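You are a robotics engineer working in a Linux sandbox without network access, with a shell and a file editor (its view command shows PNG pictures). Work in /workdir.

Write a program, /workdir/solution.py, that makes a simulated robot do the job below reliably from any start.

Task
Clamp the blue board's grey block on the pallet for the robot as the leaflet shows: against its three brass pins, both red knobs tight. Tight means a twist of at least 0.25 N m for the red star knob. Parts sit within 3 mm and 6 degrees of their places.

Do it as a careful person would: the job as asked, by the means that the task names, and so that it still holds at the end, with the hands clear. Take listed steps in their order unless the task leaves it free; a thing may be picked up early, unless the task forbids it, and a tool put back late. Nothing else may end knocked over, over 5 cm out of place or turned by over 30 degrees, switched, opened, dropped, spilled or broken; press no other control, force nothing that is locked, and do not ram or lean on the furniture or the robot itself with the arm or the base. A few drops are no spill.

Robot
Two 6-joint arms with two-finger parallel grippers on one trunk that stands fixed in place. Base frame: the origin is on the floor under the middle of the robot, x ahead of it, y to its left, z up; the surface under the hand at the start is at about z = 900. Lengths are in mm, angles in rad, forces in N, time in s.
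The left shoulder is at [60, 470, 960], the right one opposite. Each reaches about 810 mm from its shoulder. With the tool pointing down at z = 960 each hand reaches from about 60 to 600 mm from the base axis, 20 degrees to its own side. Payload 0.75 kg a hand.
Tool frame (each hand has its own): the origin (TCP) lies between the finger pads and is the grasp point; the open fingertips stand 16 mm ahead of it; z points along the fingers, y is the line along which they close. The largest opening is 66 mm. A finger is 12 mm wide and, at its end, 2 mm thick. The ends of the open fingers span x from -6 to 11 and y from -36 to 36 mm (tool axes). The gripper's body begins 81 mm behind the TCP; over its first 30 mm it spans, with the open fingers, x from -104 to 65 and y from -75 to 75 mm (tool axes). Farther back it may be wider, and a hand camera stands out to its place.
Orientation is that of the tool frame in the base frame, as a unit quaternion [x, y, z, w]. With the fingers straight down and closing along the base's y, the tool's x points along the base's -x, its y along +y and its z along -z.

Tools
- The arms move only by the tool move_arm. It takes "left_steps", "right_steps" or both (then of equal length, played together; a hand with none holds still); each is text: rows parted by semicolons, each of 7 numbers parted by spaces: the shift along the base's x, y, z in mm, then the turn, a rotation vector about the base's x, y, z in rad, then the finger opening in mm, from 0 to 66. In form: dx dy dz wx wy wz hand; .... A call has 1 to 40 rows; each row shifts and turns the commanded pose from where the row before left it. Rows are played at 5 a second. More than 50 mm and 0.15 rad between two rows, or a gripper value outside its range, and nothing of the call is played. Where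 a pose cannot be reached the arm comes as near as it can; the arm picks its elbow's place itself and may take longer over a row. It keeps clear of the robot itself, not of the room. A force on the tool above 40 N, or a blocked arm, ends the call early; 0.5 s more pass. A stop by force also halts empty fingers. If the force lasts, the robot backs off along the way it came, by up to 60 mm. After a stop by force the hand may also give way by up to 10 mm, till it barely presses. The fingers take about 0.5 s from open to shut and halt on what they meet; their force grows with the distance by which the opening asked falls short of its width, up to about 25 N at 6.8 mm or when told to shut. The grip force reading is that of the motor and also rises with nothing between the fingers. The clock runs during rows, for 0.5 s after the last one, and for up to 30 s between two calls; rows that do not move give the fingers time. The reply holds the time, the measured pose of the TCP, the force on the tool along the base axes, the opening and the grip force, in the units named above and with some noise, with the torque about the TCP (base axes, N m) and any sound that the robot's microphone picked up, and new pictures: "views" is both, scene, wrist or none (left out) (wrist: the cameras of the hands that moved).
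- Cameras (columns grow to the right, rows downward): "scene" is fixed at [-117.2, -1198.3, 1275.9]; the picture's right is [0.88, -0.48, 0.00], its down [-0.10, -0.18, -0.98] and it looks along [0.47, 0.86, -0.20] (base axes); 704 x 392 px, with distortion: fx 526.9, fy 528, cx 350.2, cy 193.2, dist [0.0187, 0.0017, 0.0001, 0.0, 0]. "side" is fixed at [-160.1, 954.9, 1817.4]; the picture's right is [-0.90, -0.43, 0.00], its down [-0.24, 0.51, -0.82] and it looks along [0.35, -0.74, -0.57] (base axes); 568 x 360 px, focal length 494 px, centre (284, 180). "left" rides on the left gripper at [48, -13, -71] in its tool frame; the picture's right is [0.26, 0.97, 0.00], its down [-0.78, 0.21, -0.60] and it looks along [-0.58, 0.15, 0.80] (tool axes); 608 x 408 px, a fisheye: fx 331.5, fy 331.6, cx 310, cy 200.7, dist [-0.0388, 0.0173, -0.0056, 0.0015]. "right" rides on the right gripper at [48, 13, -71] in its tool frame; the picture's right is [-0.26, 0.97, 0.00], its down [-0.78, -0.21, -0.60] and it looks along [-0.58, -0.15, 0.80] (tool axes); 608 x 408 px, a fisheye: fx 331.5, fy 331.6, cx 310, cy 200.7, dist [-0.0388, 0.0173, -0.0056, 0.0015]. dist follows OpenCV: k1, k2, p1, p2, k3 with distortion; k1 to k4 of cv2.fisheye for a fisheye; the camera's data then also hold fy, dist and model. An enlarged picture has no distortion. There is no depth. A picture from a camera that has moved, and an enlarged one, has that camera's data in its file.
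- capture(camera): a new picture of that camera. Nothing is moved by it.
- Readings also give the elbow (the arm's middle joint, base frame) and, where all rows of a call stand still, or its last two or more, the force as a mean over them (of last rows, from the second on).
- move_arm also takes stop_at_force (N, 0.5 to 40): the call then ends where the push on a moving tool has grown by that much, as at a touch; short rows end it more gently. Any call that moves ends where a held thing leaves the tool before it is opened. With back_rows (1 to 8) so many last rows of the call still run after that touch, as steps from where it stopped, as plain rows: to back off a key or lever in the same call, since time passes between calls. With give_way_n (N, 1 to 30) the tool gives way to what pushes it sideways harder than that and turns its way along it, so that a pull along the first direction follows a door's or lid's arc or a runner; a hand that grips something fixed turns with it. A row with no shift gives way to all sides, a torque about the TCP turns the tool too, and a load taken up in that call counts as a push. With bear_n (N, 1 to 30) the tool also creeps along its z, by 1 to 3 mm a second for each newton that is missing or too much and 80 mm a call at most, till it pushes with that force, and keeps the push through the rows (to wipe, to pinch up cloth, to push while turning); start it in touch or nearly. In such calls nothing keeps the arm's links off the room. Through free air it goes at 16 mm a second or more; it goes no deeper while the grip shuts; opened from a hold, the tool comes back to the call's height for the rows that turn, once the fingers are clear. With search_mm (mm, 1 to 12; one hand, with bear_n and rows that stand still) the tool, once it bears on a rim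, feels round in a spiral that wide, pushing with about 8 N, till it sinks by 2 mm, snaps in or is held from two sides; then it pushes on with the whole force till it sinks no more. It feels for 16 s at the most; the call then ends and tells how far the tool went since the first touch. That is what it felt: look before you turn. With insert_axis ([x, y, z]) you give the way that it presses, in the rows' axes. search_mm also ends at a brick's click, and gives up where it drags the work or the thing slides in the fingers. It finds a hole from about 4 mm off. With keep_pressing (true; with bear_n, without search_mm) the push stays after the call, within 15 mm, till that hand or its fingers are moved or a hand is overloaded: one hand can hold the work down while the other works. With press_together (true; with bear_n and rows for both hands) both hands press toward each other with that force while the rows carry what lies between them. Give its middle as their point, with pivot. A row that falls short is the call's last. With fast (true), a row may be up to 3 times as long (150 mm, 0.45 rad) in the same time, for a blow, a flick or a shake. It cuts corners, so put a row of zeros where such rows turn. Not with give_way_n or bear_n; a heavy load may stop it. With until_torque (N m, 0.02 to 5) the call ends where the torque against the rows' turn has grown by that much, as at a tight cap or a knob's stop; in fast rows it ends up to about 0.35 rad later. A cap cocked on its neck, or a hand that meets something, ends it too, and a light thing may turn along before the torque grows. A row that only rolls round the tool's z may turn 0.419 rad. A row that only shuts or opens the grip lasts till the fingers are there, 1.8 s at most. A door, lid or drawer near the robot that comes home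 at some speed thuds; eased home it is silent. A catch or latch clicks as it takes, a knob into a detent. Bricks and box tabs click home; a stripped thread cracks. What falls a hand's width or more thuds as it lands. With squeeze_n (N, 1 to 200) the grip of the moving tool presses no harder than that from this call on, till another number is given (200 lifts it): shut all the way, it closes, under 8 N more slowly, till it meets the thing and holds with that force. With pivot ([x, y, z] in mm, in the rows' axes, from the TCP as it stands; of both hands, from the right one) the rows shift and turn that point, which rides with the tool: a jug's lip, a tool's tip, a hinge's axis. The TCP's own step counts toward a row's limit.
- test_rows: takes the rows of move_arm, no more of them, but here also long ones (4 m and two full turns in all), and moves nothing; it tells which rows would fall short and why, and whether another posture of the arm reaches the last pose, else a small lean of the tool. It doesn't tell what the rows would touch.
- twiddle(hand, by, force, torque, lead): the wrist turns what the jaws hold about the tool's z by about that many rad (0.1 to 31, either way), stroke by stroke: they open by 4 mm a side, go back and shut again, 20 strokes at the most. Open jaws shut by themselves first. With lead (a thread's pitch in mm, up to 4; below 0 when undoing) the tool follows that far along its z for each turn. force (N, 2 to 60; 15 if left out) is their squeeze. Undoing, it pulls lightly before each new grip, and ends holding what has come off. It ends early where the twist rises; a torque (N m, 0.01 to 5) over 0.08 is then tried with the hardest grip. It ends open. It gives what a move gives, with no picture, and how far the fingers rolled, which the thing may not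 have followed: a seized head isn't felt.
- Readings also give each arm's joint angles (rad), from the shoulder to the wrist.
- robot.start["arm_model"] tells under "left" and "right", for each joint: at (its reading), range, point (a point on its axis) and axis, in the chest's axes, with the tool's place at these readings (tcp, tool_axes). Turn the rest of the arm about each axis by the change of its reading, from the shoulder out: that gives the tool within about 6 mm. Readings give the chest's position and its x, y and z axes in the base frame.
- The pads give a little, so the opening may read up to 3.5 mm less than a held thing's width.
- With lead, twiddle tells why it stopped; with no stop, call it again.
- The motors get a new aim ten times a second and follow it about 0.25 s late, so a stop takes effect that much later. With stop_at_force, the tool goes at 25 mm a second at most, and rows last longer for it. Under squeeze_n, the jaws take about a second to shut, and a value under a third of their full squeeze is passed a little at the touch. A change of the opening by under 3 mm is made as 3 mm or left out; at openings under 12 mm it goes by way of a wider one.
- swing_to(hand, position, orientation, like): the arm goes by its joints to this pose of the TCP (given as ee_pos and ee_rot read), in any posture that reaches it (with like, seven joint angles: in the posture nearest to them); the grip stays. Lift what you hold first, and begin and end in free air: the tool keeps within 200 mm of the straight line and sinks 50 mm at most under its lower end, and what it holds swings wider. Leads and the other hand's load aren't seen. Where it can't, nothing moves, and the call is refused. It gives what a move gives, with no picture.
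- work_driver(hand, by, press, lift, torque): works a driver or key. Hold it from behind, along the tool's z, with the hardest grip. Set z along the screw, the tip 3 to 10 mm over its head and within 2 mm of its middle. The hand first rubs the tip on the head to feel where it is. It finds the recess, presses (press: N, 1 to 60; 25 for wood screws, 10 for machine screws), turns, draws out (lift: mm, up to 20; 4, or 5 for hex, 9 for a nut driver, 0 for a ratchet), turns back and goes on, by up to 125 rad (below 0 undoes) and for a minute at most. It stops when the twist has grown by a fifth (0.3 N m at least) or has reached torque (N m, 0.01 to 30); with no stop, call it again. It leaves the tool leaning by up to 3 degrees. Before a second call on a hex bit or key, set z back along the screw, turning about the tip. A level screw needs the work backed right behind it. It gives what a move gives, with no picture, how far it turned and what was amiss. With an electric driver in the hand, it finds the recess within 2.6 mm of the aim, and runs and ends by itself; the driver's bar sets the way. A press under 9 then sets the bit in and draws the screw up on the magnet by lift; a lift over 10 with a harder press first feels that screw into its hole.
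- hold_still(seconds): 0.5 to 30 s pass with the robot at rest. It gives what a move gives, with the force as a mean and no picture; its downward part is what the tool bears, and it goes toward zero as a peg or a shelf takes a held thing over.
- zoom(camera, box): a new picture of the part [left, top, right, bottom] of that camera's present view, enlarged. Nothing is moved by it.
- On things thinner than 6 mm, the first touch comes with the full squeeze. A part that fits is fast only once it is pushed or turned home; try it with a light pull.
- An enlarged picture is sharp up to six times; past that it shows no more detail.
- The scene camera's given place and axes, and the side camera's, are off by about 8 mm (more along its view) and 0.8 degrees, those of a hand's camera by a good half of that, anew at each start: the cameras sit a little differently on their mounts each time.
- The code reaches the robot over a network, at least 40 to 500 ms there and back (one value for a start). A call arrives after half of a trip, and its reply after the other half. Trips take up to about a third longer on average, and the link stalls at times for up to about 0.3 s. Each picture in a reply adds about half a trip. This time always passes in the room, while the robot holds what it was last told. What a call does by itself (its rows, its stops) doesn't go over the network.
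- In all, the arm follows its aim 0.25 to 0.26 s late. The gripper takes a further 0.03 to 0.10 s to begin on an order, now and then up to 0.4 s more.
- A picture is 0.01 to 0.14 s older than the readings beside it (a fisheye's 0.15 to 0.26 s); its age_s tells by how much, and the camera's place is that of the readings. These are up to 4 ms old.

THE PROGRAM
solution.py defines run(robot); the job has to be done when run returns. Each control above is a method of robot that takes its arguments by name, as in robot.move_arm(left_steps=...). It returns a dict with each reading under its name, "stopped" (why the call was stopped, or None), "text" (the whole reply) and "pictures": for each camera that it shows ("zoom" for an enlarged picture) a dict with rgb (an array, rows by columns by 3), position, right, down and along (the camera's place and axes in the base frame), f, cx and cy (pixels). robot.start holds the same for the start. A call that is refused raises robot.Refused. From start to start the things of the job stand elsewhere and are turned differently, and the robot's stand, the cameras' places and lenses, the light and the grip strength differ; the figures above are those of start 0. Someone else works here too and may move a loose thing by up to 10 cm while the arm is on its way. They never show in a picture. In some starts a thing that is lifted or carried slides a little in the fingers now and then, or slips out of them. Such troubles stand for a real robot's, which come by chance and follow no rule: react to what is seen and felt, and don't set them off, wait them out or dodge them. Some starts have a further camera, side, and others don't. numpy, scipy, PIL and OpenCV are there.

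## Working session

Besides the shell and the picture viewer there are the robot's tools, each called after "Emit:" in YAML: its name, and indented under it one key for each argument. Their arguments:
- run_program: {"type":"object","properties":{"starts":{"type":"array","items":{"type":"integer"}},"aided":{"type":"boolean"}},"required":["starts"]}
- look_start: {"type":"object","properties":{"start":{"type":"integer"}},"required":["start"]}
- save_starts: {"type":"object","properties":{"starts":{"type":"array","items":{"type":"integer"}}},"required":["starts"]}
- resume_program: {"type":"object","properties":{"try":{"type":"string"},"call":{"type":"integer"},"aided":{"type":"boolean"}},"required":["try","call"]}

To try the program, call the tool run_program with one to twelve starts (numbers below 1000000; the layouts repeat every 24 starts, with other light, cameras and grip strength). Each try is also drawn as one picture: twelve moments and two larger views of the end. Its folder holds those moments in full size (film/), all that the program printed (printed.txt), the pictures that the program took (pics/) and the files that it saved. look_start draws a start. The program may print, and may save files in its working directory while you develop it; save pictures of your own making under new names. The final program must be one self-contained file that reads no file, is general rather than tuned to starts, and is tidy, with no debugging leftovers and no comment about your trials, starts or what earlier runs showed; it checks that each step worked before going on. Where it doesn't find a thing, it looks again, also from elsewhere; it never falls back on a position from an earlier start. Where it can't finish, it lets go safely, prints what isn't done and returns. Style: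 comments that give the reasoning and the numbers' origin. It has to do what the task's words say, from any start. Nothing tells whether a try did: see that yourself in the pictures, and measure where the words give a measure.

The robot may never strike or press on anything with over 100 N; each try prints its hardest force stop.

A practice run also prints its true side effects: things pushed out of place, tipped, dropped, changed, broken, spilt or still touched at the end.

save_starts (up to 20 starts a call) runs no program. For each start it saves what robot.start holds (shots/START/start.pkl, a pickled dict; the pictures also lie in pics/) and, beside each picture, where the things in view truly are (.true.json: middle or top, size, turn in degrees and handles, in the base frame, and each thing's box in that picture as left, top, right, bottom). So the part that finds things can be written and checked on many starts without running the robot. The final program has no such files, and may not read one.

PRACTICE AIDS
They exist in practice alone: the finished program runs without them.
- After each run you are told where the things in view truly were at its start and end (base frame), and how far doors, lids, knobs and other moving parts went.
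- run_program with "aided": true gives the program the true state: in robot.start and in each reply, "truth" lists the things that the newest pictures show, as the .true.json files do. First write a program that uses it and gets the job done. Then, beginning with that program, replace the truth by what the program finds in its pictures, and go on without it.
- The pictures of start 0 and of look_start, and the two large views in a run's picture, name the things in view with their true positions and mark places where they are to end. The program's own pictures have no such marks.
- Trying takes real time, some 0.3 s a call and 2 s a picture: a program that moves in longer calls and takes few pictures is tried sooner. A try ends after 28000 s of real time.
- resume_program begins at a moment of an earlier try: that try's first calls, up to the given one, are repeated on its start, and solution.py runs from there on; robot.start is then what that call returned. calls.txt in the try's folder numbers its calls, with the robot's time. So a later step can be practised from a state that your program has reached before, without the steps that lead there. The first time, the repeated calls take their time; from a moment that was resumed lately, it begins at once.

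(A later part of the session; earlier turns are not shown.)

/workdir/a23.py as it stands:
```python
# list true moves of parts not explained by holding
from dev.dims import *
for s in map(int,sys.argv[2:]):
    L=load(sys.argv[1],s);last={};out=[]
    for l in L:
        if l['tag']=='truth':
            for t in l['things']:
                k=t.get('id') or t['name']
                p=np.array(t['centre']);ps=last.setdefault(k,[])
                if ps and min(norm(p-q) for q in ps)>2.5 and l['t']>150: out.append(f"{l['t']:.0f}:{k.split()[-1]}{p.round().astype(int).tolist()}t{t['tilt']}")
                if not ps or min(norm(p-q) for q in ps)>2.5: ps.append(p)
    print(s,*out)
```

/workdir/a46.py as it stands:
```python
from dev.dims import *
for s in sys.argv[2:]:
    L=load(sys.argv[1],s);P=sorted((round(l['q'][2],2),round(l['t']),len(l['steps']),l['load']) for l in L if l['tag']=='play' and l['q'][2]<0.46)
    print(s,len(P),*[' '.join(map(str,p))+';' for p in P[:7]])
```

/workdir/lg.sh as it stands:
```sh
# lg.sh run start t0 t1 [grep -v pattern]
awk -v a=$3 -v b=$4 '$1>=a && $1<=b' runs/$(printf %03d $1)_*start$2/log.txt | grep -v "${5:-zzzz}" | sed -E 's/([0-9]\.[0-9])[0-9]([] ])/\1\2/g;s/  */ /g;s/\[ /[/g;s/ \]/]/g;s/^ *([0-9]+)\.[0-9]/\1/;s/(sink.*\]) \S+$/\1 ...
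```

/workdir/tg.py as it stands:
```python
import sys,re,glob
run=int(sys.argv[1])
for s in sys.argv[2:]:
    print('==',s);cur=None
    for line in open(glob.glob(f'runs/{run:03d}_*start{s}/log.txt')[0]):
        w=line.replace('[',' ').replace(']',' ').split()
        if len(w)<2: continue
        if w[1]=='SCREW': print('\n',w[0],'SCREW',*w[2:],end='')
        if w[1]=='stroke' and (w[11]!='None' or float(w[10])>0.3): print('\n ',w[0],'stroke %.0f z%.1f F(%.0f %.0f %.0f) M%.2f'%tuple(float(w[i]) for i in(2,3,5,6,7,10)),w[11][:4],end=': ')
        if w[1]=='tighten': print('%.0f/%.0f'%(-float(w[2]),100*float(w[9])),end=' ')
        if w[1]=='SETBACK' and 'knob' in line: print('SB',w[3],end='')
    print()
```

Emit:
run_program:
  starts: [4,8,10,11,24,27,29,33]
  aided: true

```text
start 4: the program ran to its end; ended at 1520 s after 682 calls; force stops 0; side effects: none; picture: runs/023_start4/film.png
truly, at the start (base frame, mm): brass stop pin middle [330.0, 15.0, 925.0], turned -90.0 degrees; brass stop pin middle [330.0, -35.0, 925.0], turned -90.0 degrees; brass stop pin middle [278.0, -102.0, 919.0], turned -116.0 degrees; small grey block middle [390.0, -35.0, 952.0], turned -90.0 degrees; heel pillar middle [501.0, 58.0, 943.0], turned 93.0 degrees; black clamp strap middle [328.0, -195.0, 933.0], turned -90.0 degrees; heel pillar middle [489.0, -279.0, 943.0], turned 83.0 degrees; black clamp strap middle [388.0, -195.0, 933.0], turned -90.0 degrees; red star knob middle [453.0, -140.0, 935.0], turned -90.0 degrees; red star knob middle [453.0, -220.0, 935.0], turned -90.0 degrees; clamp kit board middle [390.0, -110.0, 913.0], turned -90.0 degrees; steel pallet middle [460.0, 220.0, 955.0], turned -90.0 degrees; red T-handle vice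 wrench middle [599.0, -101.0, 912.0], turned -85.0 degrees; swarf tin middle [590.0, -220.0, 925.0], turned -90.0 degrees; swarf curl middle [610.0, -223.0, 909.0], turned -81.0 degrees; paint brush middle [580.0, -410.0, 908.0], turned -82.0 degrees
truly, at the end (base frame, mm): brass stop pin middle [485.0, 242.0, 929.0], turned -72.0 degrees; brass stop pin middle [486.0, 198.0, 929.0], turned -170.0 degrees; brass stop pin middle [460.0, 265.0, 929.0], turned 1.0 degrees; small grey block middle [460.0, 220.0, 956.0], turned -89.0 degrees; heel pillar middle [460.0, 322.0, 956.0], turned 81.0 degrees; black clamp strap middle [460.0, 288.0, 994.0], turned 90.0 degrees; heel pillar middle [460.0, 118.0, 956.0], turned 104.0 degrees; black clamp strap middle [460.0, 152.0, 994.0], turned -91.0 degrees; red star knob middle [460.0, 154.0, 1015.0], turned -20.0 degrees; red star knob middle [460.0, 286.0, 1015.0], turned 131.0 degrees; paint brush middle [580.0, -410.0, 908.0], turned -82.0 degrees; steel pallet middle [460.0, 220.0, 955.0], turned -90.0 degrees; blue shop rag middle [622.0, 518.0, 901.0], its own corners [[506.0, 627.0, 901.0], [512.0, 409.0, 901.0], [732.0, 414.0, 901.0], [726.0, 631.0, 901.0]], 100% lying open; clamp kit board middle [390.0, -110.0, 913.0], turned -90.0 degrees
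truly, parts that move: front vice jaw slides from -12 (shut) to 22 (open) mm: 0 at the start, 0 to 0 on the way, 0 at the end
The block is clamped.

start 8: the program ran to its end; ended at 1637 s after 793 calls; force stops 0; side effects: none; picture: runs/023_start8/film.png
truly, at the start (base frame, mm): brass stop pin middle [288.0, 54.0, 919.0], turned 127.0 degrees; brass stop pin middle [283.0, -80.0, 919.0], turned 88.0 degrees; brass stop pin middle [341.0, -98.0, 925.0], turned -92.0 degrees; small grey block middle [403.0, -50.0, 952.0], turned -92.0 degrees; heel pillar middle [466.0, 65.0, 923.0], turned -7.0 degrees; black clamp strap middle [335.0, -208.0, 933.0], turned -92.0 degrees; heel pillar middle [337.0, 83.0, 911.0], turned -177.0 degrees; black clamp strap middle [395.0, -210.0, 933.0], turned -92.0 degrees; red star knob middle [462.0, -157.0, 935.0], turned -92.0 degrees; red star knob middle [459.0, -237.0, 935.0], turned -92.0 degrees; clamp kit board middle [400.0, -125.0, 913.0], turned -92.0 degrees; steel pallet middle [460.0, 220.0, 955.0], turned -90.0 degrees; red T-handle vice wrench middle [599.0, -101.0, 912.0], turned -85.0 degrees; swarf curl middle [570.0, -220.0, 909.0], turned -99.0 degrees; swarf tin middle [590.0, -220.0, 925.0], turned -90.0 degrees; swarf curl middle [583.0, -223.0, 909.0], turned -93.0 degrees
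truly, at the end (base frame, mm): brass stop pin middle [460.0, 265.0, 929.0], turned -141.0 degrees; brass stop pin middle [485.0, 242.0, 929.0], turned -139.0 degrees; brass stop pin middle [485.0, 198.0, 929.0], turned -78.0 degrees; small grey block middle [459.0, 221.0, 956.0], turned -90.0 degrees; heel pillar middle [460.0, 118.0, 956.0], turned -41.0 degrees; black clamp strap middle [460.0, 153.0, 994.0], turned -90.0 degrees; heel pillar middle [460.0, 322.0, 956.0], turned -8.0 degrees; black clamp strap middle [460.0, 288.0, 994.0], turned 90.0 degrees; red star knob middle [460.0, 154.0, 1015.0], turned -6.0 degrees; red star knob middle [460.0, 286.0, 1015.0], turned 146.0 degrees; steel pallet middle [460.0, 220.0, 955.0], turned -90.0 degrees; paint brush middle [580.0, -410.0, 908.0], turned -82.0 degrees; blue shop rag middle [622.0, 518.0, 901.0], its own corners [[506.0, 627.0, 901.0], [512.0, 409.0, 901.0], [732.0, 414.0, 901.0], [726.0, 632.0, 901.0]], 100% lying open; clamp kit board middle [400.0, -125.0, 913.0], turned -92.0 degrees
truly, parts that move: front vice jaw slides from -12 (shut) to 22 (open) mm: 0 at the start, 0 to 0 on the way, 0 at the end
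Setback: the left arm was stopped: stopped in row 6 (left hand): the held thing left the tool; the commanded pose is now the measured one.
Setback: a pin is not in the fingers.
Setback: the left arm was stopped: stopped in row 5 (left hand): the held thing left the tool; the commanded pose is now the measured one.
Setback: a knob is not where it was.
Setback: the left arm was stopped: stopped in row 6 (left hand): the held thing left the tool; the commanded pose is now the measured one.
Setback: a knob is not in the fingers.
Setback: the left arm was stopped: stopped in row 1 (left hand): the held thing left the tool; the commanded pose is now the measured one.
The block is clamped.

start 10: the program ran to its end; ended at 1242 s after 716 calls; force stops 0; side effects: none; picture: runs/023_start10/film.png
truly, at the start (base frame, mm): brass stop pin middle [310.0, 60.0, 908.0], turned -90.0 degrees; brass stop pin middle [329.0, 30.0, 919.0], turned -69.0 degrees; brass stop pin middle [387.0, -40.0, 925.0], turned -90.0 degrees; small grey block middle [447.0, 10.0, 952.0], turned -90.0 degrees; heel pillar middle [329.0, -114.0, 943.0], turned 115.0 degrees; black clamp strap middle [385.0, -150.0, 933.0], turned -90.0 degrees; heel pillar middle [485.0, 124.0, 925.0], turned 173.0 degrees; black clamp strap middle [445.0, -150.0, 933.0], turned -90.0 degrees; red star knob middle [510.0, -96.0, 935.0], turned -90.0 degrees; red star knob middle [510.0, -176.0, 935.0], turned -90.0 degrees; clamp kit board middle [447.0, -65.0, 913.0], turned -90.0 degrees; steel pallet middle [510.0, 270.0, 955.0], turned -90.0 degrees; red T-handle vice wrench middle [649.0, -51.0, 912.0], turned -85.0 degrees
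truly, at the end (base frame, mm): brass stop pin middle [511.0, 315.0, 929.0], turned -78.0 degrees; brass stop pin middle [536.0, 292.0, 929.0], turned 11.0 degrees; brass stop pin middle [536.0, 248.0, 929.0], turned -151.0 degrees; small grey block middle [511.0, 271.0, 956.0], turned -90.0 degrees; heel pillar middle [511.0, 372.0, 956.0], turned 41.0 degrees; black clamp strap middle [509.0, 202.0, 994.0], turned -90.0 degrees; heel pillar middle [510.0, 168.0, 956.0], turned 123.0 degrees; black clamp strap middle [511.0, 338.0, 994.0], turned 90.0 degrees; red star knob middle [511.0, 336.0, 1015.0], turned -33.0 degrees; red star knob middle [510.0, 204.0, 1015.0], turned 22.0 degrees; steel pallet middle [511.0, 270.0, 955.0], turned -90.0 degrees; paint brush middle [630.0, -360.0, 908.0], turned -82.0 degrees
truly, parts that move: front vice jaw slides from -12 (shut) to 22 (open) mm: 0 at the start, 0 to 0 on the way, 0 at the end
The block is clamped.

start 11: the program ran to its end; ended at 1467 s after 837 calls; force stops 0; side effects: none; picture: runs/023_start11/film.png
truly, at the start (base frame, mm): brass stop pin middle [286.0, -109.0, 919.0], turned -173.0 degrees; brass stop pin middle [330.0, -185.0, 925.0], turned -90.0 degrees; brass stop pin middle [330.0, -235.0, 925.0], turned -90.0 degrees; small grey block middle [390.0, -185.0, 952.0], turned -90.0 degrees; heel pillar middle [477.0, -72.0, 926.0], turned 160.0 degrees; black clamp strap middle [328.0, -345.0, 933.0], turned -90.0 degrees; heel pillar middle [504.0, -373.0, 943.0], turned 177.0 degrees; black clamp strap middle [388.0, -345.0, 933.0], turned -90.0 degrees; red star knob middle [453.0, -290.0, 935.0], turned -90.0 degrees; red star knob middle [453.0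, -370.0, 935.0], turned -90.0 degrees; clamp kit board middle [390.0, -260.0, 913.0], turned -90.0 degrees; red T-handle vice wrench middle [599.0, -251.0, 912.0], turned -85.0 degrees; swarf tin middle [590.0, -370.0, 925.0], turned -90.0 degrees; swarf curl middle [597.0, -370.0, 909.0], turned -87.0 degrees; blue shop rag middle [622.0, 368.0, 901.0], its own corners [[506.0, 477.0, 901.0], [512.0, 259.0, 901.0], [732.0, 264.0, 901.0], [726.0, 481.0, 901.0]], 100% lying open; steel pallet middle [460.0, 70.0, 955.0], turned -90.0 degrees
truly, at the end (base frame, mm): brass stop pin middle [486.0, 92.0, 929.0], turned 179.0 degrees; brass stop pin middle [460.0, 114.0, 929.0], turned -119.0 degrees; brass stop pin middle [486.0, 48.0, 929.0], turned -23.0 degrees; small grey block middle [461.0, 70.0, 956.0], turned -90.0 degrees; heel pillar middle [460.0, -32.0, 956.0], turned 158.0 degrees; black clamp strap middle [460.0, 138.0, 994.0], turned 90.0 degrees; heel pillar middle [460.0, 172.0, 956.0], turned -93.0 degrees; black clamp strap middle [460.0, 1.0, 994.0], turned -89.0 degrees; red star knob middle [460.0, 136.0, 1015.0], turned 9.0 degrees; red star knob middle [460.0, 4.0, 1015.0], turned -69.0 degrees; clamp kit board middle [390.0, -260.0, 913.0], turned -90.0 degrees; paint brush middle [580.0, -560.0, 908.0], turned -82.0 degrees; swarf tin middle [590.0, -370.0, 925.0], turned -90.0 degrees; swarf curl middle [597.0, -370.0, 909.0], turned -87.0 degrees; swarf curl middle [610.0, -373.0, 909.0], turned -81.0 degrees; blue shop rag middle [622.0, 368.0, 901.0], its own corners [[506.0, 477.0, 901.0], [512.0, 259.0, 901.0], [732.0, 264.0, 901.0], [726.0, 481.0, 901.0]], 100% lying open
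truly, parts that move: front vice jaw slides from -12 (shut) to 22 (open) mm: 0 at the start, 0 to 0 on the way, 0 at the end
Setback: the right arm was stopped: stopped in row 6 (right hand): the held thing left the tool; the commanded pose is now the measured one.
The block is clamped.

start 24: the program ran to its end; ended at 1407 s after 898 calls; force stops 0; side effects: none; picture: runs/023_start24/film.png
truly, at the start (base frame, mm): brass stop pin middle [320.0, -206.0, 925.0], turned -90.0 degrees; brass stop pin middle [320.0, -256.0, 925.0], turned -90.0 degrees; brass stop pin middle [320.0, -306.0, 925.0], turned -90.0 degrees; small grey block middle [380.0, -256.0, 952.0], turned -90.0 degrees; heel pillar middle [518.0, -238.0, 911.0], turned 90.0 degrees; black clamp strap middle [317.0, -416.0, 933.0], turned -90.0 degrees; heel pillar middle [366.0, -144.0, 943.0], turned 112.0 degrees; black clamp strap middle [377.0, -416.0, 933.0], turned -90.0 degrees; red star knob middle [443.0, -361.0, 935.0], turned -90.0 degrees; red star knob middle [442.0, -441.0, 935.0], turned -90.0 degrees; clamp kit board middle [380.0, -331.0, 913.0], turned -90.0 degrees; red T-handle vice wrench middle [599.0, -301.0, 912.0], turned -85.0 degrees; swarf tin middle [590.0, -420.0, 925.0], turned -90.0 degrees; blue shop rag middle [622.0, 318.0, 901.0], its own corners [[506.0, 427.0, 901.0], [512.0, 209.0, 901.0], [732.0, 214.0, 901.0], [726.0, 432.0, 901.0]], 100% lying open
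truly, at the end (base frame, mm): brass stop pin middle [483.0, 44.0, 929.0], turned -56.0 degrees; brass stop pin middle [483.0, 0.0, 929.0], turned -6.0 degrees; brass stop pin middle [457.0, 66.0, 929.0], turned -22.0 degrees; small grey block middle [458.0, 22.0, 956.0], turned -89.0 degrees; heel pillar middle [459.0, -80.0, 956.0], turned 3.0 degrees; black clamp strap middle [459.0, -46.0, 994.0], turned -89.0 degrees; heel pillar middle [456.0, 124.0, 956.0], turned 115.0 degrees; black clamp strap middle [456.0, 90.0, 994.0], turned 90.0 degrees; red star knob middle [459.0, -44.0, 1015.0], turned -3.0 degrees; red star knob middle [457.0, 88.0, 1015.0], turned -108.0 degrees; clamp kit board middle [380.0, -331.0, 913.0], turned -90.0 degrees; swarf tin middle [590.0, -420.0, 925.0], turned -90.0 degrees; swarf curl middle [597.0, -420.0, 909.0], turned -87.0 degrees; red T-handle vice wrench middle [599.0, -302.0, 912.0], turned -84.0 degrees; paint brush middle [580.0, -610.0, 908.0], turned -82.0 degrees; blue shop rag middle [622.0, 318.0, 901.0], its own corners [[506.0, 427.0, 901.0], [512.0, 209.0, 901.0], [732.0, 214.0, 901.0], [726.0, 432.0, 901.0]], 100% lying open
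truly, parts that move: red plate lock lever turns from 0 (shut) to 60 (open) degrees: 0 at the start, 0 to 0 on the way, 0 at the end; front vice jaw slides from -12 (shut) to 22 (open) mm: 0 at the start, 0 to 0 on the way, 0 at the end
Setback: the knob does not come up.
Setback: the knob does not come up.
The block is clamped.

start 27: the program ran to its end; ended at 1798 s after 863 calls; force stops 0; side effects: none; picture: runs/023_start27/film.png
truly, at the start (base frame, mm): brass stop pin middle [330.0, -85.0, 925.0], turned -90.0 degrees; brass stop pin middle [275.0, -139.0, 919.0], turned -179.0 degrees; brass stop pin middle [330.0, -185.0, 925.0], turned -90.0 degrees; small grey block middle [390.0, -135.0, 952.0], turned -90.0 degrees; heel pillar middle [381.0, -17.0, 911.0], turned 179.0 degrees; black clamp strap middle [328.0, -295.0, 933.0], turned -90.0 degrees; heel pillar middle [528.0, -132.0, 911.0], turned 91.0 degrees; black clamp strap middle [388.0, -295.0, 933.0], turned -90.0 degrees; red star knob middle [453.0, -240.0, 935.0], turned -90.0 degrees; red star knob middle [453.0, -320.0, 935.0], turned -90.0 degrees; clamp kit board middle [390.0, -210.0, 913.0], turned -90.0 degrees; steel pallet middle [460.0, 120.0, 955.0], turned -90.0 degrees; red T-handle vice wrench middle [599.0, -201.0, 912.0], turned -85.0 degrees; swarf tin middle [590.0, -320.0, 925.0], turned -90.0 degrees; paint brush middle [580.0, -510.0, 908.0], turned -82.0 degrees; pallet leaflet middle [703.0, 82.0, 1033.0], turned -91.0 degrees
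truly, at the end (base frame, mm): brass stop pin middle [485.0, 98.0, 929.0], turned -132.0 degrees; brass stop pin middle [486.0, 142.0, 929.0], turned -73.0 degrees; brass stop pin middle [460.0, 165.0, 929.0], turned -122.0 degrees; small grey block middle [461.0, 119.0, 956.0], turned -90.0 degrees; heel pillar middle [460.0, 222.0, 956.0], turned -64.0 degrees; black clamp strap middle [459.0, 52.0, 994.0], turned -88.0 degrees; heel pillar middle [460.0, 18.0, 956.0], turned 94.0 degrees; black clamp strap middle [460.0, 188.0, 994.0], turned 90.0 degrees; red star knob middle [460.0, 54.0, 1015.0], turned -112.0 degrees; red star knob middle [460.0, 186.0, 1015.0], turned -93.0 degrees; clamp kit board middle [390.0, -210.0, 913.0], turned -90.0 degrees; paint brush middle [580.0, -510.0, 908.0], turned -82.0 degrees; swarf tin middle [590.0, -320.0, 925.0], turned -90.0 degrees; blue shop rag middle [622.0, 418.0, 901.0], its own corners [[506.0, 527.0, 901.0], [512.0, 309.0, 901.0], [732.0, 314.0, 901.0], [726.0, 532.0, 901.0]], 100% lying open
truly, parts that move: red plate lock lever turns from 0 (shut) to 60 (open) degrees: 0 at the start, 0 to 0 on the way, 0 at the end
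Setback: a pillar is nowhere to be seen.
The block is clamped.

start 29: the program ran to its end; ended at 1840 s after 911 calls; force stops 0; side effects: none; picture: runs/023_start29/film.png
truly, at the start (base frame, mm): brass stop pin middle [276.0, -102.0, 919.0], turned -100.0 degrees; brass stop pin middle [330.0, -135.0, 925.0], turned -90.0 degrees; brass stop pin middle [330.0, -185.0, 925.0], turned -90.0 degrees; small grey block middle [390.0, -135.0, 952.0], turned -90.0 degrees; heel pillar middle [291.0, -44.0, 943.0], turned -81.0 degrees; black clamp strap middle [328.0, -295.0, 933.0], turned -90.0 degrees; heel pillar middle [457.0, -45.0, 943.0], turned -59.0 degrees; black clamp strap middle [388.0, -295.0, 933.0], turned -90.0 degrees; red star knob middle [453.0, -240.0, 935.0], turned -90.0 degrees; red star knob middle [453.0, -320.0, 935.0], turned -90.0 degrees; clamp kit board middle [390.0, -210.0, 913.0], turned -90.0 degrees; steel pallet middle [460.0, 120.0, 955.0], turned -90.0 degrees; red T-handle vice wrench middle [599.0, -201.0, 912.0], turned -85.0 degrees; swarf tin middle [590.0, -320.0, 925.0], turned -90.0 degrees; pallet leaflet middle [685.0, 87.0, 1033.0], turned -92.0 degrees
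truly, at the end (base frame, mm): brass stop pin middle [485.0, 142.0, 929.0], turned -68.0 degrees; brass stop pin middle [485.0, 98.0, 929.0], turned -44.0 degrees; brass stop pin middle [460.0, 165.0, 929.0], turned -123.0 degrees; small grey block middle [460.0, 120.0, 956.0], turned -90.0 degrees; heel pillar middle [460.0, 222.0, 956.0], turned -53.0 degrees; black clamp strap middle [460.0, 188.0, 994.0], turned 90.0 degrees; heel pillar middle [460.0, 18.0, 956.0], turned -73.0 degrees; black clamp strap middle [460.0, 52.0, 994.0], turned -90.0 degrees; red star knob middle [460.0, 54.0, 1015.0], turned -66.0 degrees; red star knob middle [460.0, 186.0, 1015.0], turned 176.0 degrees; clamp kit board middle [390.0, -210.0, 913.0], turned -90.0 degrees; paint brush middle [580.0, -510.0, 908.0], turned -82.0 degrees; swarf tin middle [590.0, -320.0, 925.0], turned -90.0 degrees; blue shop rag middle [622.0, 418.0, 901.0], its own corners [[506.0, 527.0, 901.0], [512.0, 309.0, 901.0], [732.0, 314.0, 901.0], [726.0, 532.0, 901.0]], 100% lying open; swarf curl middle [610.0, -323.0, 909.0], turned -81.0 degrees
truly, parts that move: red plate lock lever turns from 0 (shut) to 60 (open) degrees: 0 at the start, 0 to 0 on the way, 0 at the end; front vice jaw slides from -12 (shut) to 22 (open) mm: 0 at the start, 0 to 0 on the way, 0 at the end
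Setback: the left arm was stopped: stopped in row 5 (left hand): the held thing left the tool; the commanded pose is now the measured one.
Setback: the left arm was stopped: stopped in row 4 (left hand): the held thing left the tool; the commanded pose is now the measured one.
Setback: the right arm was stopped: stopped in row 9 (right hand): the held thing left the tool; the commanded pose is now the measured one.
Setback: a strap is not in the fingers.
The block is clamped.

start 33: the program ran to its end; ended at 1760 s after 1100 calls; force stops 0; side effects: none; picture: runs/023_start33/film.png
truly, at the start (base frame, mm): brass stop pin middle [386.0, -55.0, 919.0], turned 115.0 degrees; brass stop pin middle [442.0, -245.0, 925.0], turned -91.0 degrees; brass stop pin middle [382.0, -301.0, 919.0], turned 51.0 degrees; small grey block middle [502.0, -246.0, 952.0], turned -91.0 degrees; heel pillar middle [428.0, -126.0, 911.0], turned 179.0 degrees; black clamp strap middle [438.0, -405.0, 933.0], turned -91.0 degrees; heel pillar middle [562.0, -261.0, 952.0], turned -91.0 degrees; black clamp strap middle [498.0, -405.0, 933.0], turned -91.0 degrees; red star knob middle [564.0, -351.0, 935.0], turned -91.0 degrees; red star knob middle [563.0, -431.0, 935.0], turned -91.0 degrees; clamp kit board middle [501.0, -321.0, 913.0], turned -91.0 degrees; red T-handle vice wrench middle [699.0, -301.0, 912.0], turned -85.0 degrees; blue shop rag middle [722.0, 318.0, 901.0], its own corners [[606.0, 427.0, 901.0], [612.0, 209.0, 901.0], [832.0, 214.0, 901.0], [826.0, 432.0, 901.0]], 100% lying open; steel pallet middle [560.0, 20.0, 955.0], turned -90.0 degrees; job card middle [670.0, 650.0, 840.0], turned -94.0 degrees; swarf tin middle [690.0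, -420.0, 925.0], turned -90.0 degrees
truly, at the end (base frame, mm): brass stop pin middle [584.0, 43.0, 929.0], turned 157.0 degrees; brass stop pin middle [558.0, 66.0, 929.0], turned -69.0 degrees; brass stop pin middle [584.0, 0.0, 929.0], turned 31.0 degrees; small grey block middle [558.0, 22.0, 956.0], turned 91.0 degrees; heel pillar middle [557.0, 123.0, 956.0], turned 112.0 degrees; black clamp strap middle [558.0, 88.0, 994.0], turned 91.0 degrees; heel pillar middle [559.0, -81.0, 956.0], turned -84.0 degrees; black clamp strap middle [559.0, -47.0, 994.0], turned -90.0 degrees; red star knob middle [559.0, -45.0, 1015.0], turned 54.0 degrees; red star knob middle [558.0, 87.0, 1015.0], turned -79.0 degrees; clamp kit board middle [501.0, -321.0, 913.0], turned -91.0 degrees
truly, parts that move: front vice jaw slides from -12 (shut) to 22 (open) mm: 0 at the start, 0 to 0 on the way, 0 at the end; red plate lock lever turns from 0 (shut) to 60 (open) degrees: 0 at the start, 0 to 0 on the way, 0 at the end
The block is clamped.
```

```bash
cd /workdir; export OMP_NUM_THREADS=1
python3 tg.py 23 4 8 10 11 24 27 29 33 | grep -v SCREW | grep . | sed 's/ z9[0-9.]*//;s/stroke //' | paste -sd' ' | sed 's/==/\n/g;s/  */ /g'; python3 a38.py 23 4 8 10 11 24 27 29 33 | awk '{print $1,$3,$NF}' | paste -sd' '; grep -n "come up" runs/023_start24/log.txt;  python3 a46.py 23 4 8 10 11 24 27 29 33 | cut -c1-60
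```

```text
 4 1068.8 -263 F(-4 2 -0) M-0.20 stop: -0/21 1/44 3/46 5/54 8/61 1457.2 -19 F(-0 1 -2) M-0.25 stop: 0/27 3/26 5/35 7/44 10/42 12/48 14/55 
 8 SB knobSB knob 1202.7 -249 F(-3 2 0) M-0.23 stop: -0/12 1/43 3/49 5/54 7/56 1596.2 -265 F(5 -3 8) M-0.23 stop: -0/14 0/43 2/53 5/59 7/62 
 10 869.7 -256 F(1 -1 -1) M-0.15 stop: 0/21 1/39 3/43 5/52 7/62 1195.9 -121 F(2 1 6) M-0.47 stop: 0/50 2/67 4/77 
 11 1009.2 -123 F(4 -1 7) M-0.28 stop: 0/29 1/55 3/66 5/73 1423.8 -12 F(-1 3 -0) M-0.44 stop: 1/44 4/56 6/73 8/56 
 24 943.0 -116 F(1 1 4) M-0.40 stop: 1/33 4/53 6/46 8/49 SB knobSB knob 1358.2 -22 F(-1 2 -3) M-0.38 stop: 1/39 4/38 6/54 9/53 
 27 1374.9 -268 F(-1 1 -0) M-0.21 stop: -0/21 1/41 3/49 5/50 7/57 1740.0 -38 F(2 -0 0) M-0.29 stop: 1/31 3/25 6/41 8/33 10/48 13/50 15/30 17/53 
 29 1305.6 -268 F(-1 2 -1) M-0.20 stop: -0/21 1/43 3/51 5/49 7/59 1787.8 -25 F(1 2 0) M-0.31 stop: 2/36 4/28 6/34 9/48 11/51 13/56 
 33 1159.3 -90 F(-8 4 2) M0.34 None: 1171.8 -2 F(-0 3 -3) M-0.41 stop: 1/38 3/50 6/47 8/44 10/62 1705.7 -12 F(3 2 -1) M-0.32 stop: 1/27 4/37 6/31 9/32 11/40 14/48 16/62 
4 ['0.00'] -2120] 4 ['22.50'] -2121] 8 ['0.00'] -2120] 8 ['0.00'] -2482] 8 ['0.00'] -2122] 10 ['0.00'] -2119] 10 ['30.00'] -2124] 11 ['15.00'] -2123] 11 ['52.50'] -2860] 11 ['52.50'] -2499] 11 ['52.50'] -2140] 24 ['45.00'] -2120] 24 ['52.50'] -2479] 24 ['52.50'] -2120] 27 ['0.00'] -2119] 27 ['37.50'] -2124] 29 ['0.00'] -2120] 29 ['37.50'] -2498] 29 ['37.50'] -2137] 33 ['52.50'] -2121] 33 ['52.50'] -2122]
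611:1047.8 SETBACK the knob does not come up
629:1070.0 SETBACK the knob does not come up
4 0
8 3 0.42 78 16 None; 0.43 1296 7 None; 0.44 803 7 None;
10 1 0.46 1225 24 None;
11 3 0.44 506 3 pillar; 0.46 794 18 None; 0.46 1116 4 None;
24 14 0.42 273 1 pin; 0.42 303 23 pin; 0.43 272 1 pin; 0.43 
27 0
29 4 0.43 48 35 None; 0.43 155 8 None; 0.44 397 6 None; 0.46
33 1 0.41 1739 32 None;
```

```bash
cd /workdir; export OMP_NUM_THREADS=1; ./lg.sh 23 24 990 1112 "reg\|sink\|plan" | cut -c1-110; for s in 11 29; do grep -E "pull|put knob" runs/023_start$s/log.txt | sed 's/  */ /g' | cut -c1-90; done; python3 a23.py 23 24 | grep -oE "[0-9]+:knob\[[^]]*\]t[0-9]+" | tail -12 | paste -sd' '
```

```text
1001 eased [1.7 0.0 4.5 0.1 -0.5 0.1] -0.1 [1.8 1.4 1.]
1001 put knob [1.7 0.0 4.5 0.1 -0.5 0.1]
1007 pull 8.9 -2.2 [-0.6 0.1 -2.4]
1010 load 110 knob 79 0.6 [0.5 -0. -0.1 0.7 3.9 0.3]
1014 load 112 knob 79 0.5 [0.0 0.0 -0.0 -0.0 0.0 0.0]
1023 eased [-0.2 0.2 3.0 1.0 -1.2 -0.5] -2.2 [3.3 2.9 0.]
1023 put knob [-0.2 0.2 3.0 1.0 -1.2 -0.5]
1029 pull 0.1 -12.7 [0.8 0.9 -12.1]
1035 refit [113] knob 70 0.5 [0.5 -1.2 3.0 -0.0 -0.9 -0.6]
1035 MOVE knob right 30.9 51.0 [1. -67. 110.] [0. -66. 98.]
1038 refit [114] knob 76 0.6 [-0.5 -0.2 0.7 -0.1 0.1 -0.0]
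1044 shut 36.7 -1.7 33.30
1047 lifted 36.7 [-0.8 0.5 0.6] -25.28
1047 SETBACK the knob does not come up
1050 eased [0.1 0.2 143.5 0.0 -0.4 -0.8] -15.3 [-4.5 -6.5 -19.3]
1055 refit [115] knob 59 0.5 [0.0 -1.2 -0.0 1.0 -1.1 -0.0]
1055 MOVE knob right 28.9 51.0 [-1. -68. 111.] [0. -66. 98.]
1059 refit [116] knob 75 0.4 [-0.6 0.9 -2.7 -0. -0.0 0.1]
1068 shut 36.7 -1.3 33.00
1070 lifted 36.5 [-1.4 -0.5 0.8] -26.98
1070 SETBACK the knob does not come up
1072 eased [0.2 0.2 142.3 -0.2 0.0 -0.6] -17.7 [-4.4 -1.5 -20.]
1076 refit [117] knob 70 0.6 [1.0 1.1 -2.3 3.3 -1.5 -0.4]
1076 SCREW right 52.5 470.0 340.00
1079 refit [118] knob 55 0.6 [-0.3 -0.1 -0.7 0.2 -0.0 -0.1]
1091 stroke -120.4 106.2 36.5 [-4.3 -6.1 0.5] [0.2 -0.2 0.1] None
1096 refit [119] knob 88 0.5 [-0.7 0.6 0.2 0.1 0.1 -0.1]
1105 stroke -120.0 106.0 36.7 [-5.9 -10.7 2.6] [0.2 -0.2 0.0] None
1110 refit [120] knob 90 0.5 [0.1 0.1 -0.0 0.1 0.0 -0.5]
 734.7 put knob [ 0.43 0.01 -0.02 0.49 -0.25 -0.18]
 776.6 put knob [-0.08 0.06 -0.16 0.07 0.34 -0.09]
 782.5 pull 0.15 -10.67 [ 2.3 0. -9.6]
1061.7 put knob [-0.93 0.64 3.75 -0.19 0.37 0.26]
1067.7 pull 11.93 -3.89 [ 1.5 1. -3. ]
1083.0 put knob [ 0.09 -0.94 3.2 0.06 -0.28 0.03]
1089.0 pull 6.73 -2.52 [ 2.1 2.1 -1. ]
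1106.1 put knob [ 0.18 0.56 0.5 -0.11 0.33 -0.34]
1112.0 pull 0.45 -15.95 [ -2.1 -1.4 -17.2]
1039.5 put knob [ 0.6 0.43 -0.15 0.44 -0.22 0.06]
1090.8 put knob [ 0.05 -0.02 -0.27 -0.16 -0.22 0.15]
1097.6 pull 0.00 -16.83 [ 1.9 -2. -15.3]
1367.7 put knob [-0.21 1.41 0.31 0.16 0.64 -0.19]
1374.7 pull 10.29 -1.52 [-1.1 -2. -2.4]
1402.5 put knob [-0.71 -0.37 -0.29 0.35 -0.56 -0.59]
1409.6 pull 0.12 -18.67 [ 0.5 -1. -18.9]
697:knob[459, 84, 1044]t1 717:knob[460, 86, 1023]t0 808:knob[459, 87, 1020]t0 874:knob[457, 88, 1018]t0 934:knob[457, 88, 1015]t0 978:knob[443, -361, 959]t0 983:knob[461, -42, 1036]t1 1010:knob[466, -45, 1053]t3 1014:knob[459, -41, 1044]t1 1036:knob[459, -44, 1023]t0 1176:knob[458, -44, 1020]t0 1272:knob[458, -44, 1017]t0
```

```bash
cd /workdir; export OMP_NUM_THREADS=1; ./lg.sh 23 11 1040 1107 "sink\|plan\|eased" | cut -c1-90; ./lg.sh 23 24 975 1036 "sink\|plan" | grep "reg\|load"| cut -c1-90;  sed -n '/^class Shape/,$p' src/20_shapes.py; sed -n '/def edges/,/def project/p' src/30_vision.py
```

```text
1041 reg 109 board False 90 1.0 [-0.1 0.0 0.0 0.0 0.0 -0.1]
1041 refit [109] knob 78 0.6 [-1.3 -0.3 -0.5 0.1 -0.0 0.0]
1046 shut 36.7 3.3 28.30
1049 lifted 36.7 [0.5 -1.5 22.7] -3.50
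1049 load 110 knob 78 0.6 [-0.3 -0.0 0.7 0.0 -0.3 -0.0]
1054 reg 111 pallet False 98 0.8 [2.1 0.2 -0.2 -0.1 0.2 0.3]
1054 load 112 knob 78 0.6 [0.0 0.0 -0.0 -0.0 0.0 -0.0]
1061 put knob [-0.9 0.6 3.7 -0.1 0.3 0.2]
1067 pull 11.9 -3.8 [1.5 1. -3.]
1070 load 113 knob 79 0.5 [0.0 -0.0 0.2 0.2 -2.7 0.0]
1074 reg 114 pallet False 99 0.8 [0.3 -0.0 0.2 -0.1 0.1 -0.0]
1074 load 115 knob 79 0.5 [0.1 0.0 -0.1 -0.0 0.0 0.0]
1083 put knob [0.0 -0.9 3.2 0.0 -0.2 0.0]
1089 pull 6.7 -2.5 [2.1 2.1 -1.]
1095 load 116 knob 77 0.5 [1.0 -0.0 1.9 0.7 -6.0 1.2]
1099 reg 117 pallet False 107 0.8 [-0.4 0.0 0.3 0.0 0.1 -0.2]
1099 load 118 knob 75 0.5 [2.3 0.0 4.1 -0.2 1.2 0.2]
1099 load 119 knob 75 0.5 [-0.0 -0. 0.0 -0.0 -0. -0.0]
1101 reg 120 pallet False 97 0.8 [-0.0 0.1 -0.1 -0.0 0.0 -0.0]
1101 load 121 knob 75 0.5 [-0.0 -0. 0.0 0.0 -0.0 0.0]
1106 put knob [0.1 0.5 0.5 -0.1 0.3 -0.3]
977 load 107 knob 78 0.5 [0.3 0.0 -0.1 0.4 0.7 0.0]
982 reg 108 pallet False 88 0.8 [-2.5 0.1 2.7 -0.2 -0.6 0.2]
982 load 109 knob 78 0.6 [-0.0 0.0 0.0 -0.2 0.0 -0.0]
1010 load 110 knob 79 0.6 [0.5 -0. -0.1 0.7 3.9 0.3]
1014 reg 111 pallet False 91 0.7 [-0.6 0.5 0.5 -0.0 -0.1 -0.0]
1014 load 112 knob 79 0.5 [0.0 0.0 -0.0 -0.0 0.0 0.0]
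class Shape:
    """Solids, and marks (holes, paint) on their level faces.

    If other solids give the edges (drawn), slack tells how deep inside these may lie.
    """

    def __init__(self, name, solids, marks=(), drawn=None, slack=0.2):
        self.name, self.solids, self.marks, self.slack = name, solids, list(marks), slack
        self.drawn = solids if drawn is None else drawn
        self.corners = np.vstack([s.corners for s in solids])

    @cached_property
    def points(self):
        """Points all over the surface, closer together than a stud is thick."""
        points = np.vstack([self.corners] + [s.samples[:, :3] for s in self.solids]
                           + [s.skin() for s in self.solids])
        return points[np.unique(np.round(points / 8), axis=0, return_index=True)[1]]

    def edges(self, eye):
        """The edge samples that an eye at this point of the shape's frame sees."""
        samples = np.vstack([s.edges(eye) for s in self.drawn] + self.marks)
        # An edge that points at the eye shrinks to a few pixels, so it keeps as few samples.
        across = norm(np.cross(unit(samples[:, :3] - eye), samples[:, 3:6]), axis=1)
        samples = samples[np.arange(len(samples)) * 0.618 % 1 < 1.5 * across]
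        return samples[~self.hides(eye, samples[:, :3], -self.slack)]

    def hides(self, eye, points, grow):
        return np.any([s.hides(eye, points, grow) for s in self.solids], 0)

    def distance(self, points):
        return np.min([s.distance(points) for s in self.solids], 0)
    def edges(self, shape, T, others=()):
        samples = shape.edges(apply(inv(T), self.T[:3, 3]))
        points = apply(T, samples[:, :3])
        # Drawn 2 mm toward the camera, so that a thing isn't hidden by what it stands on.
        return samples[self.clear(points + 2 * unit(self.T[:3, 3] - points), others)]

    def project(self, samples, T):
```

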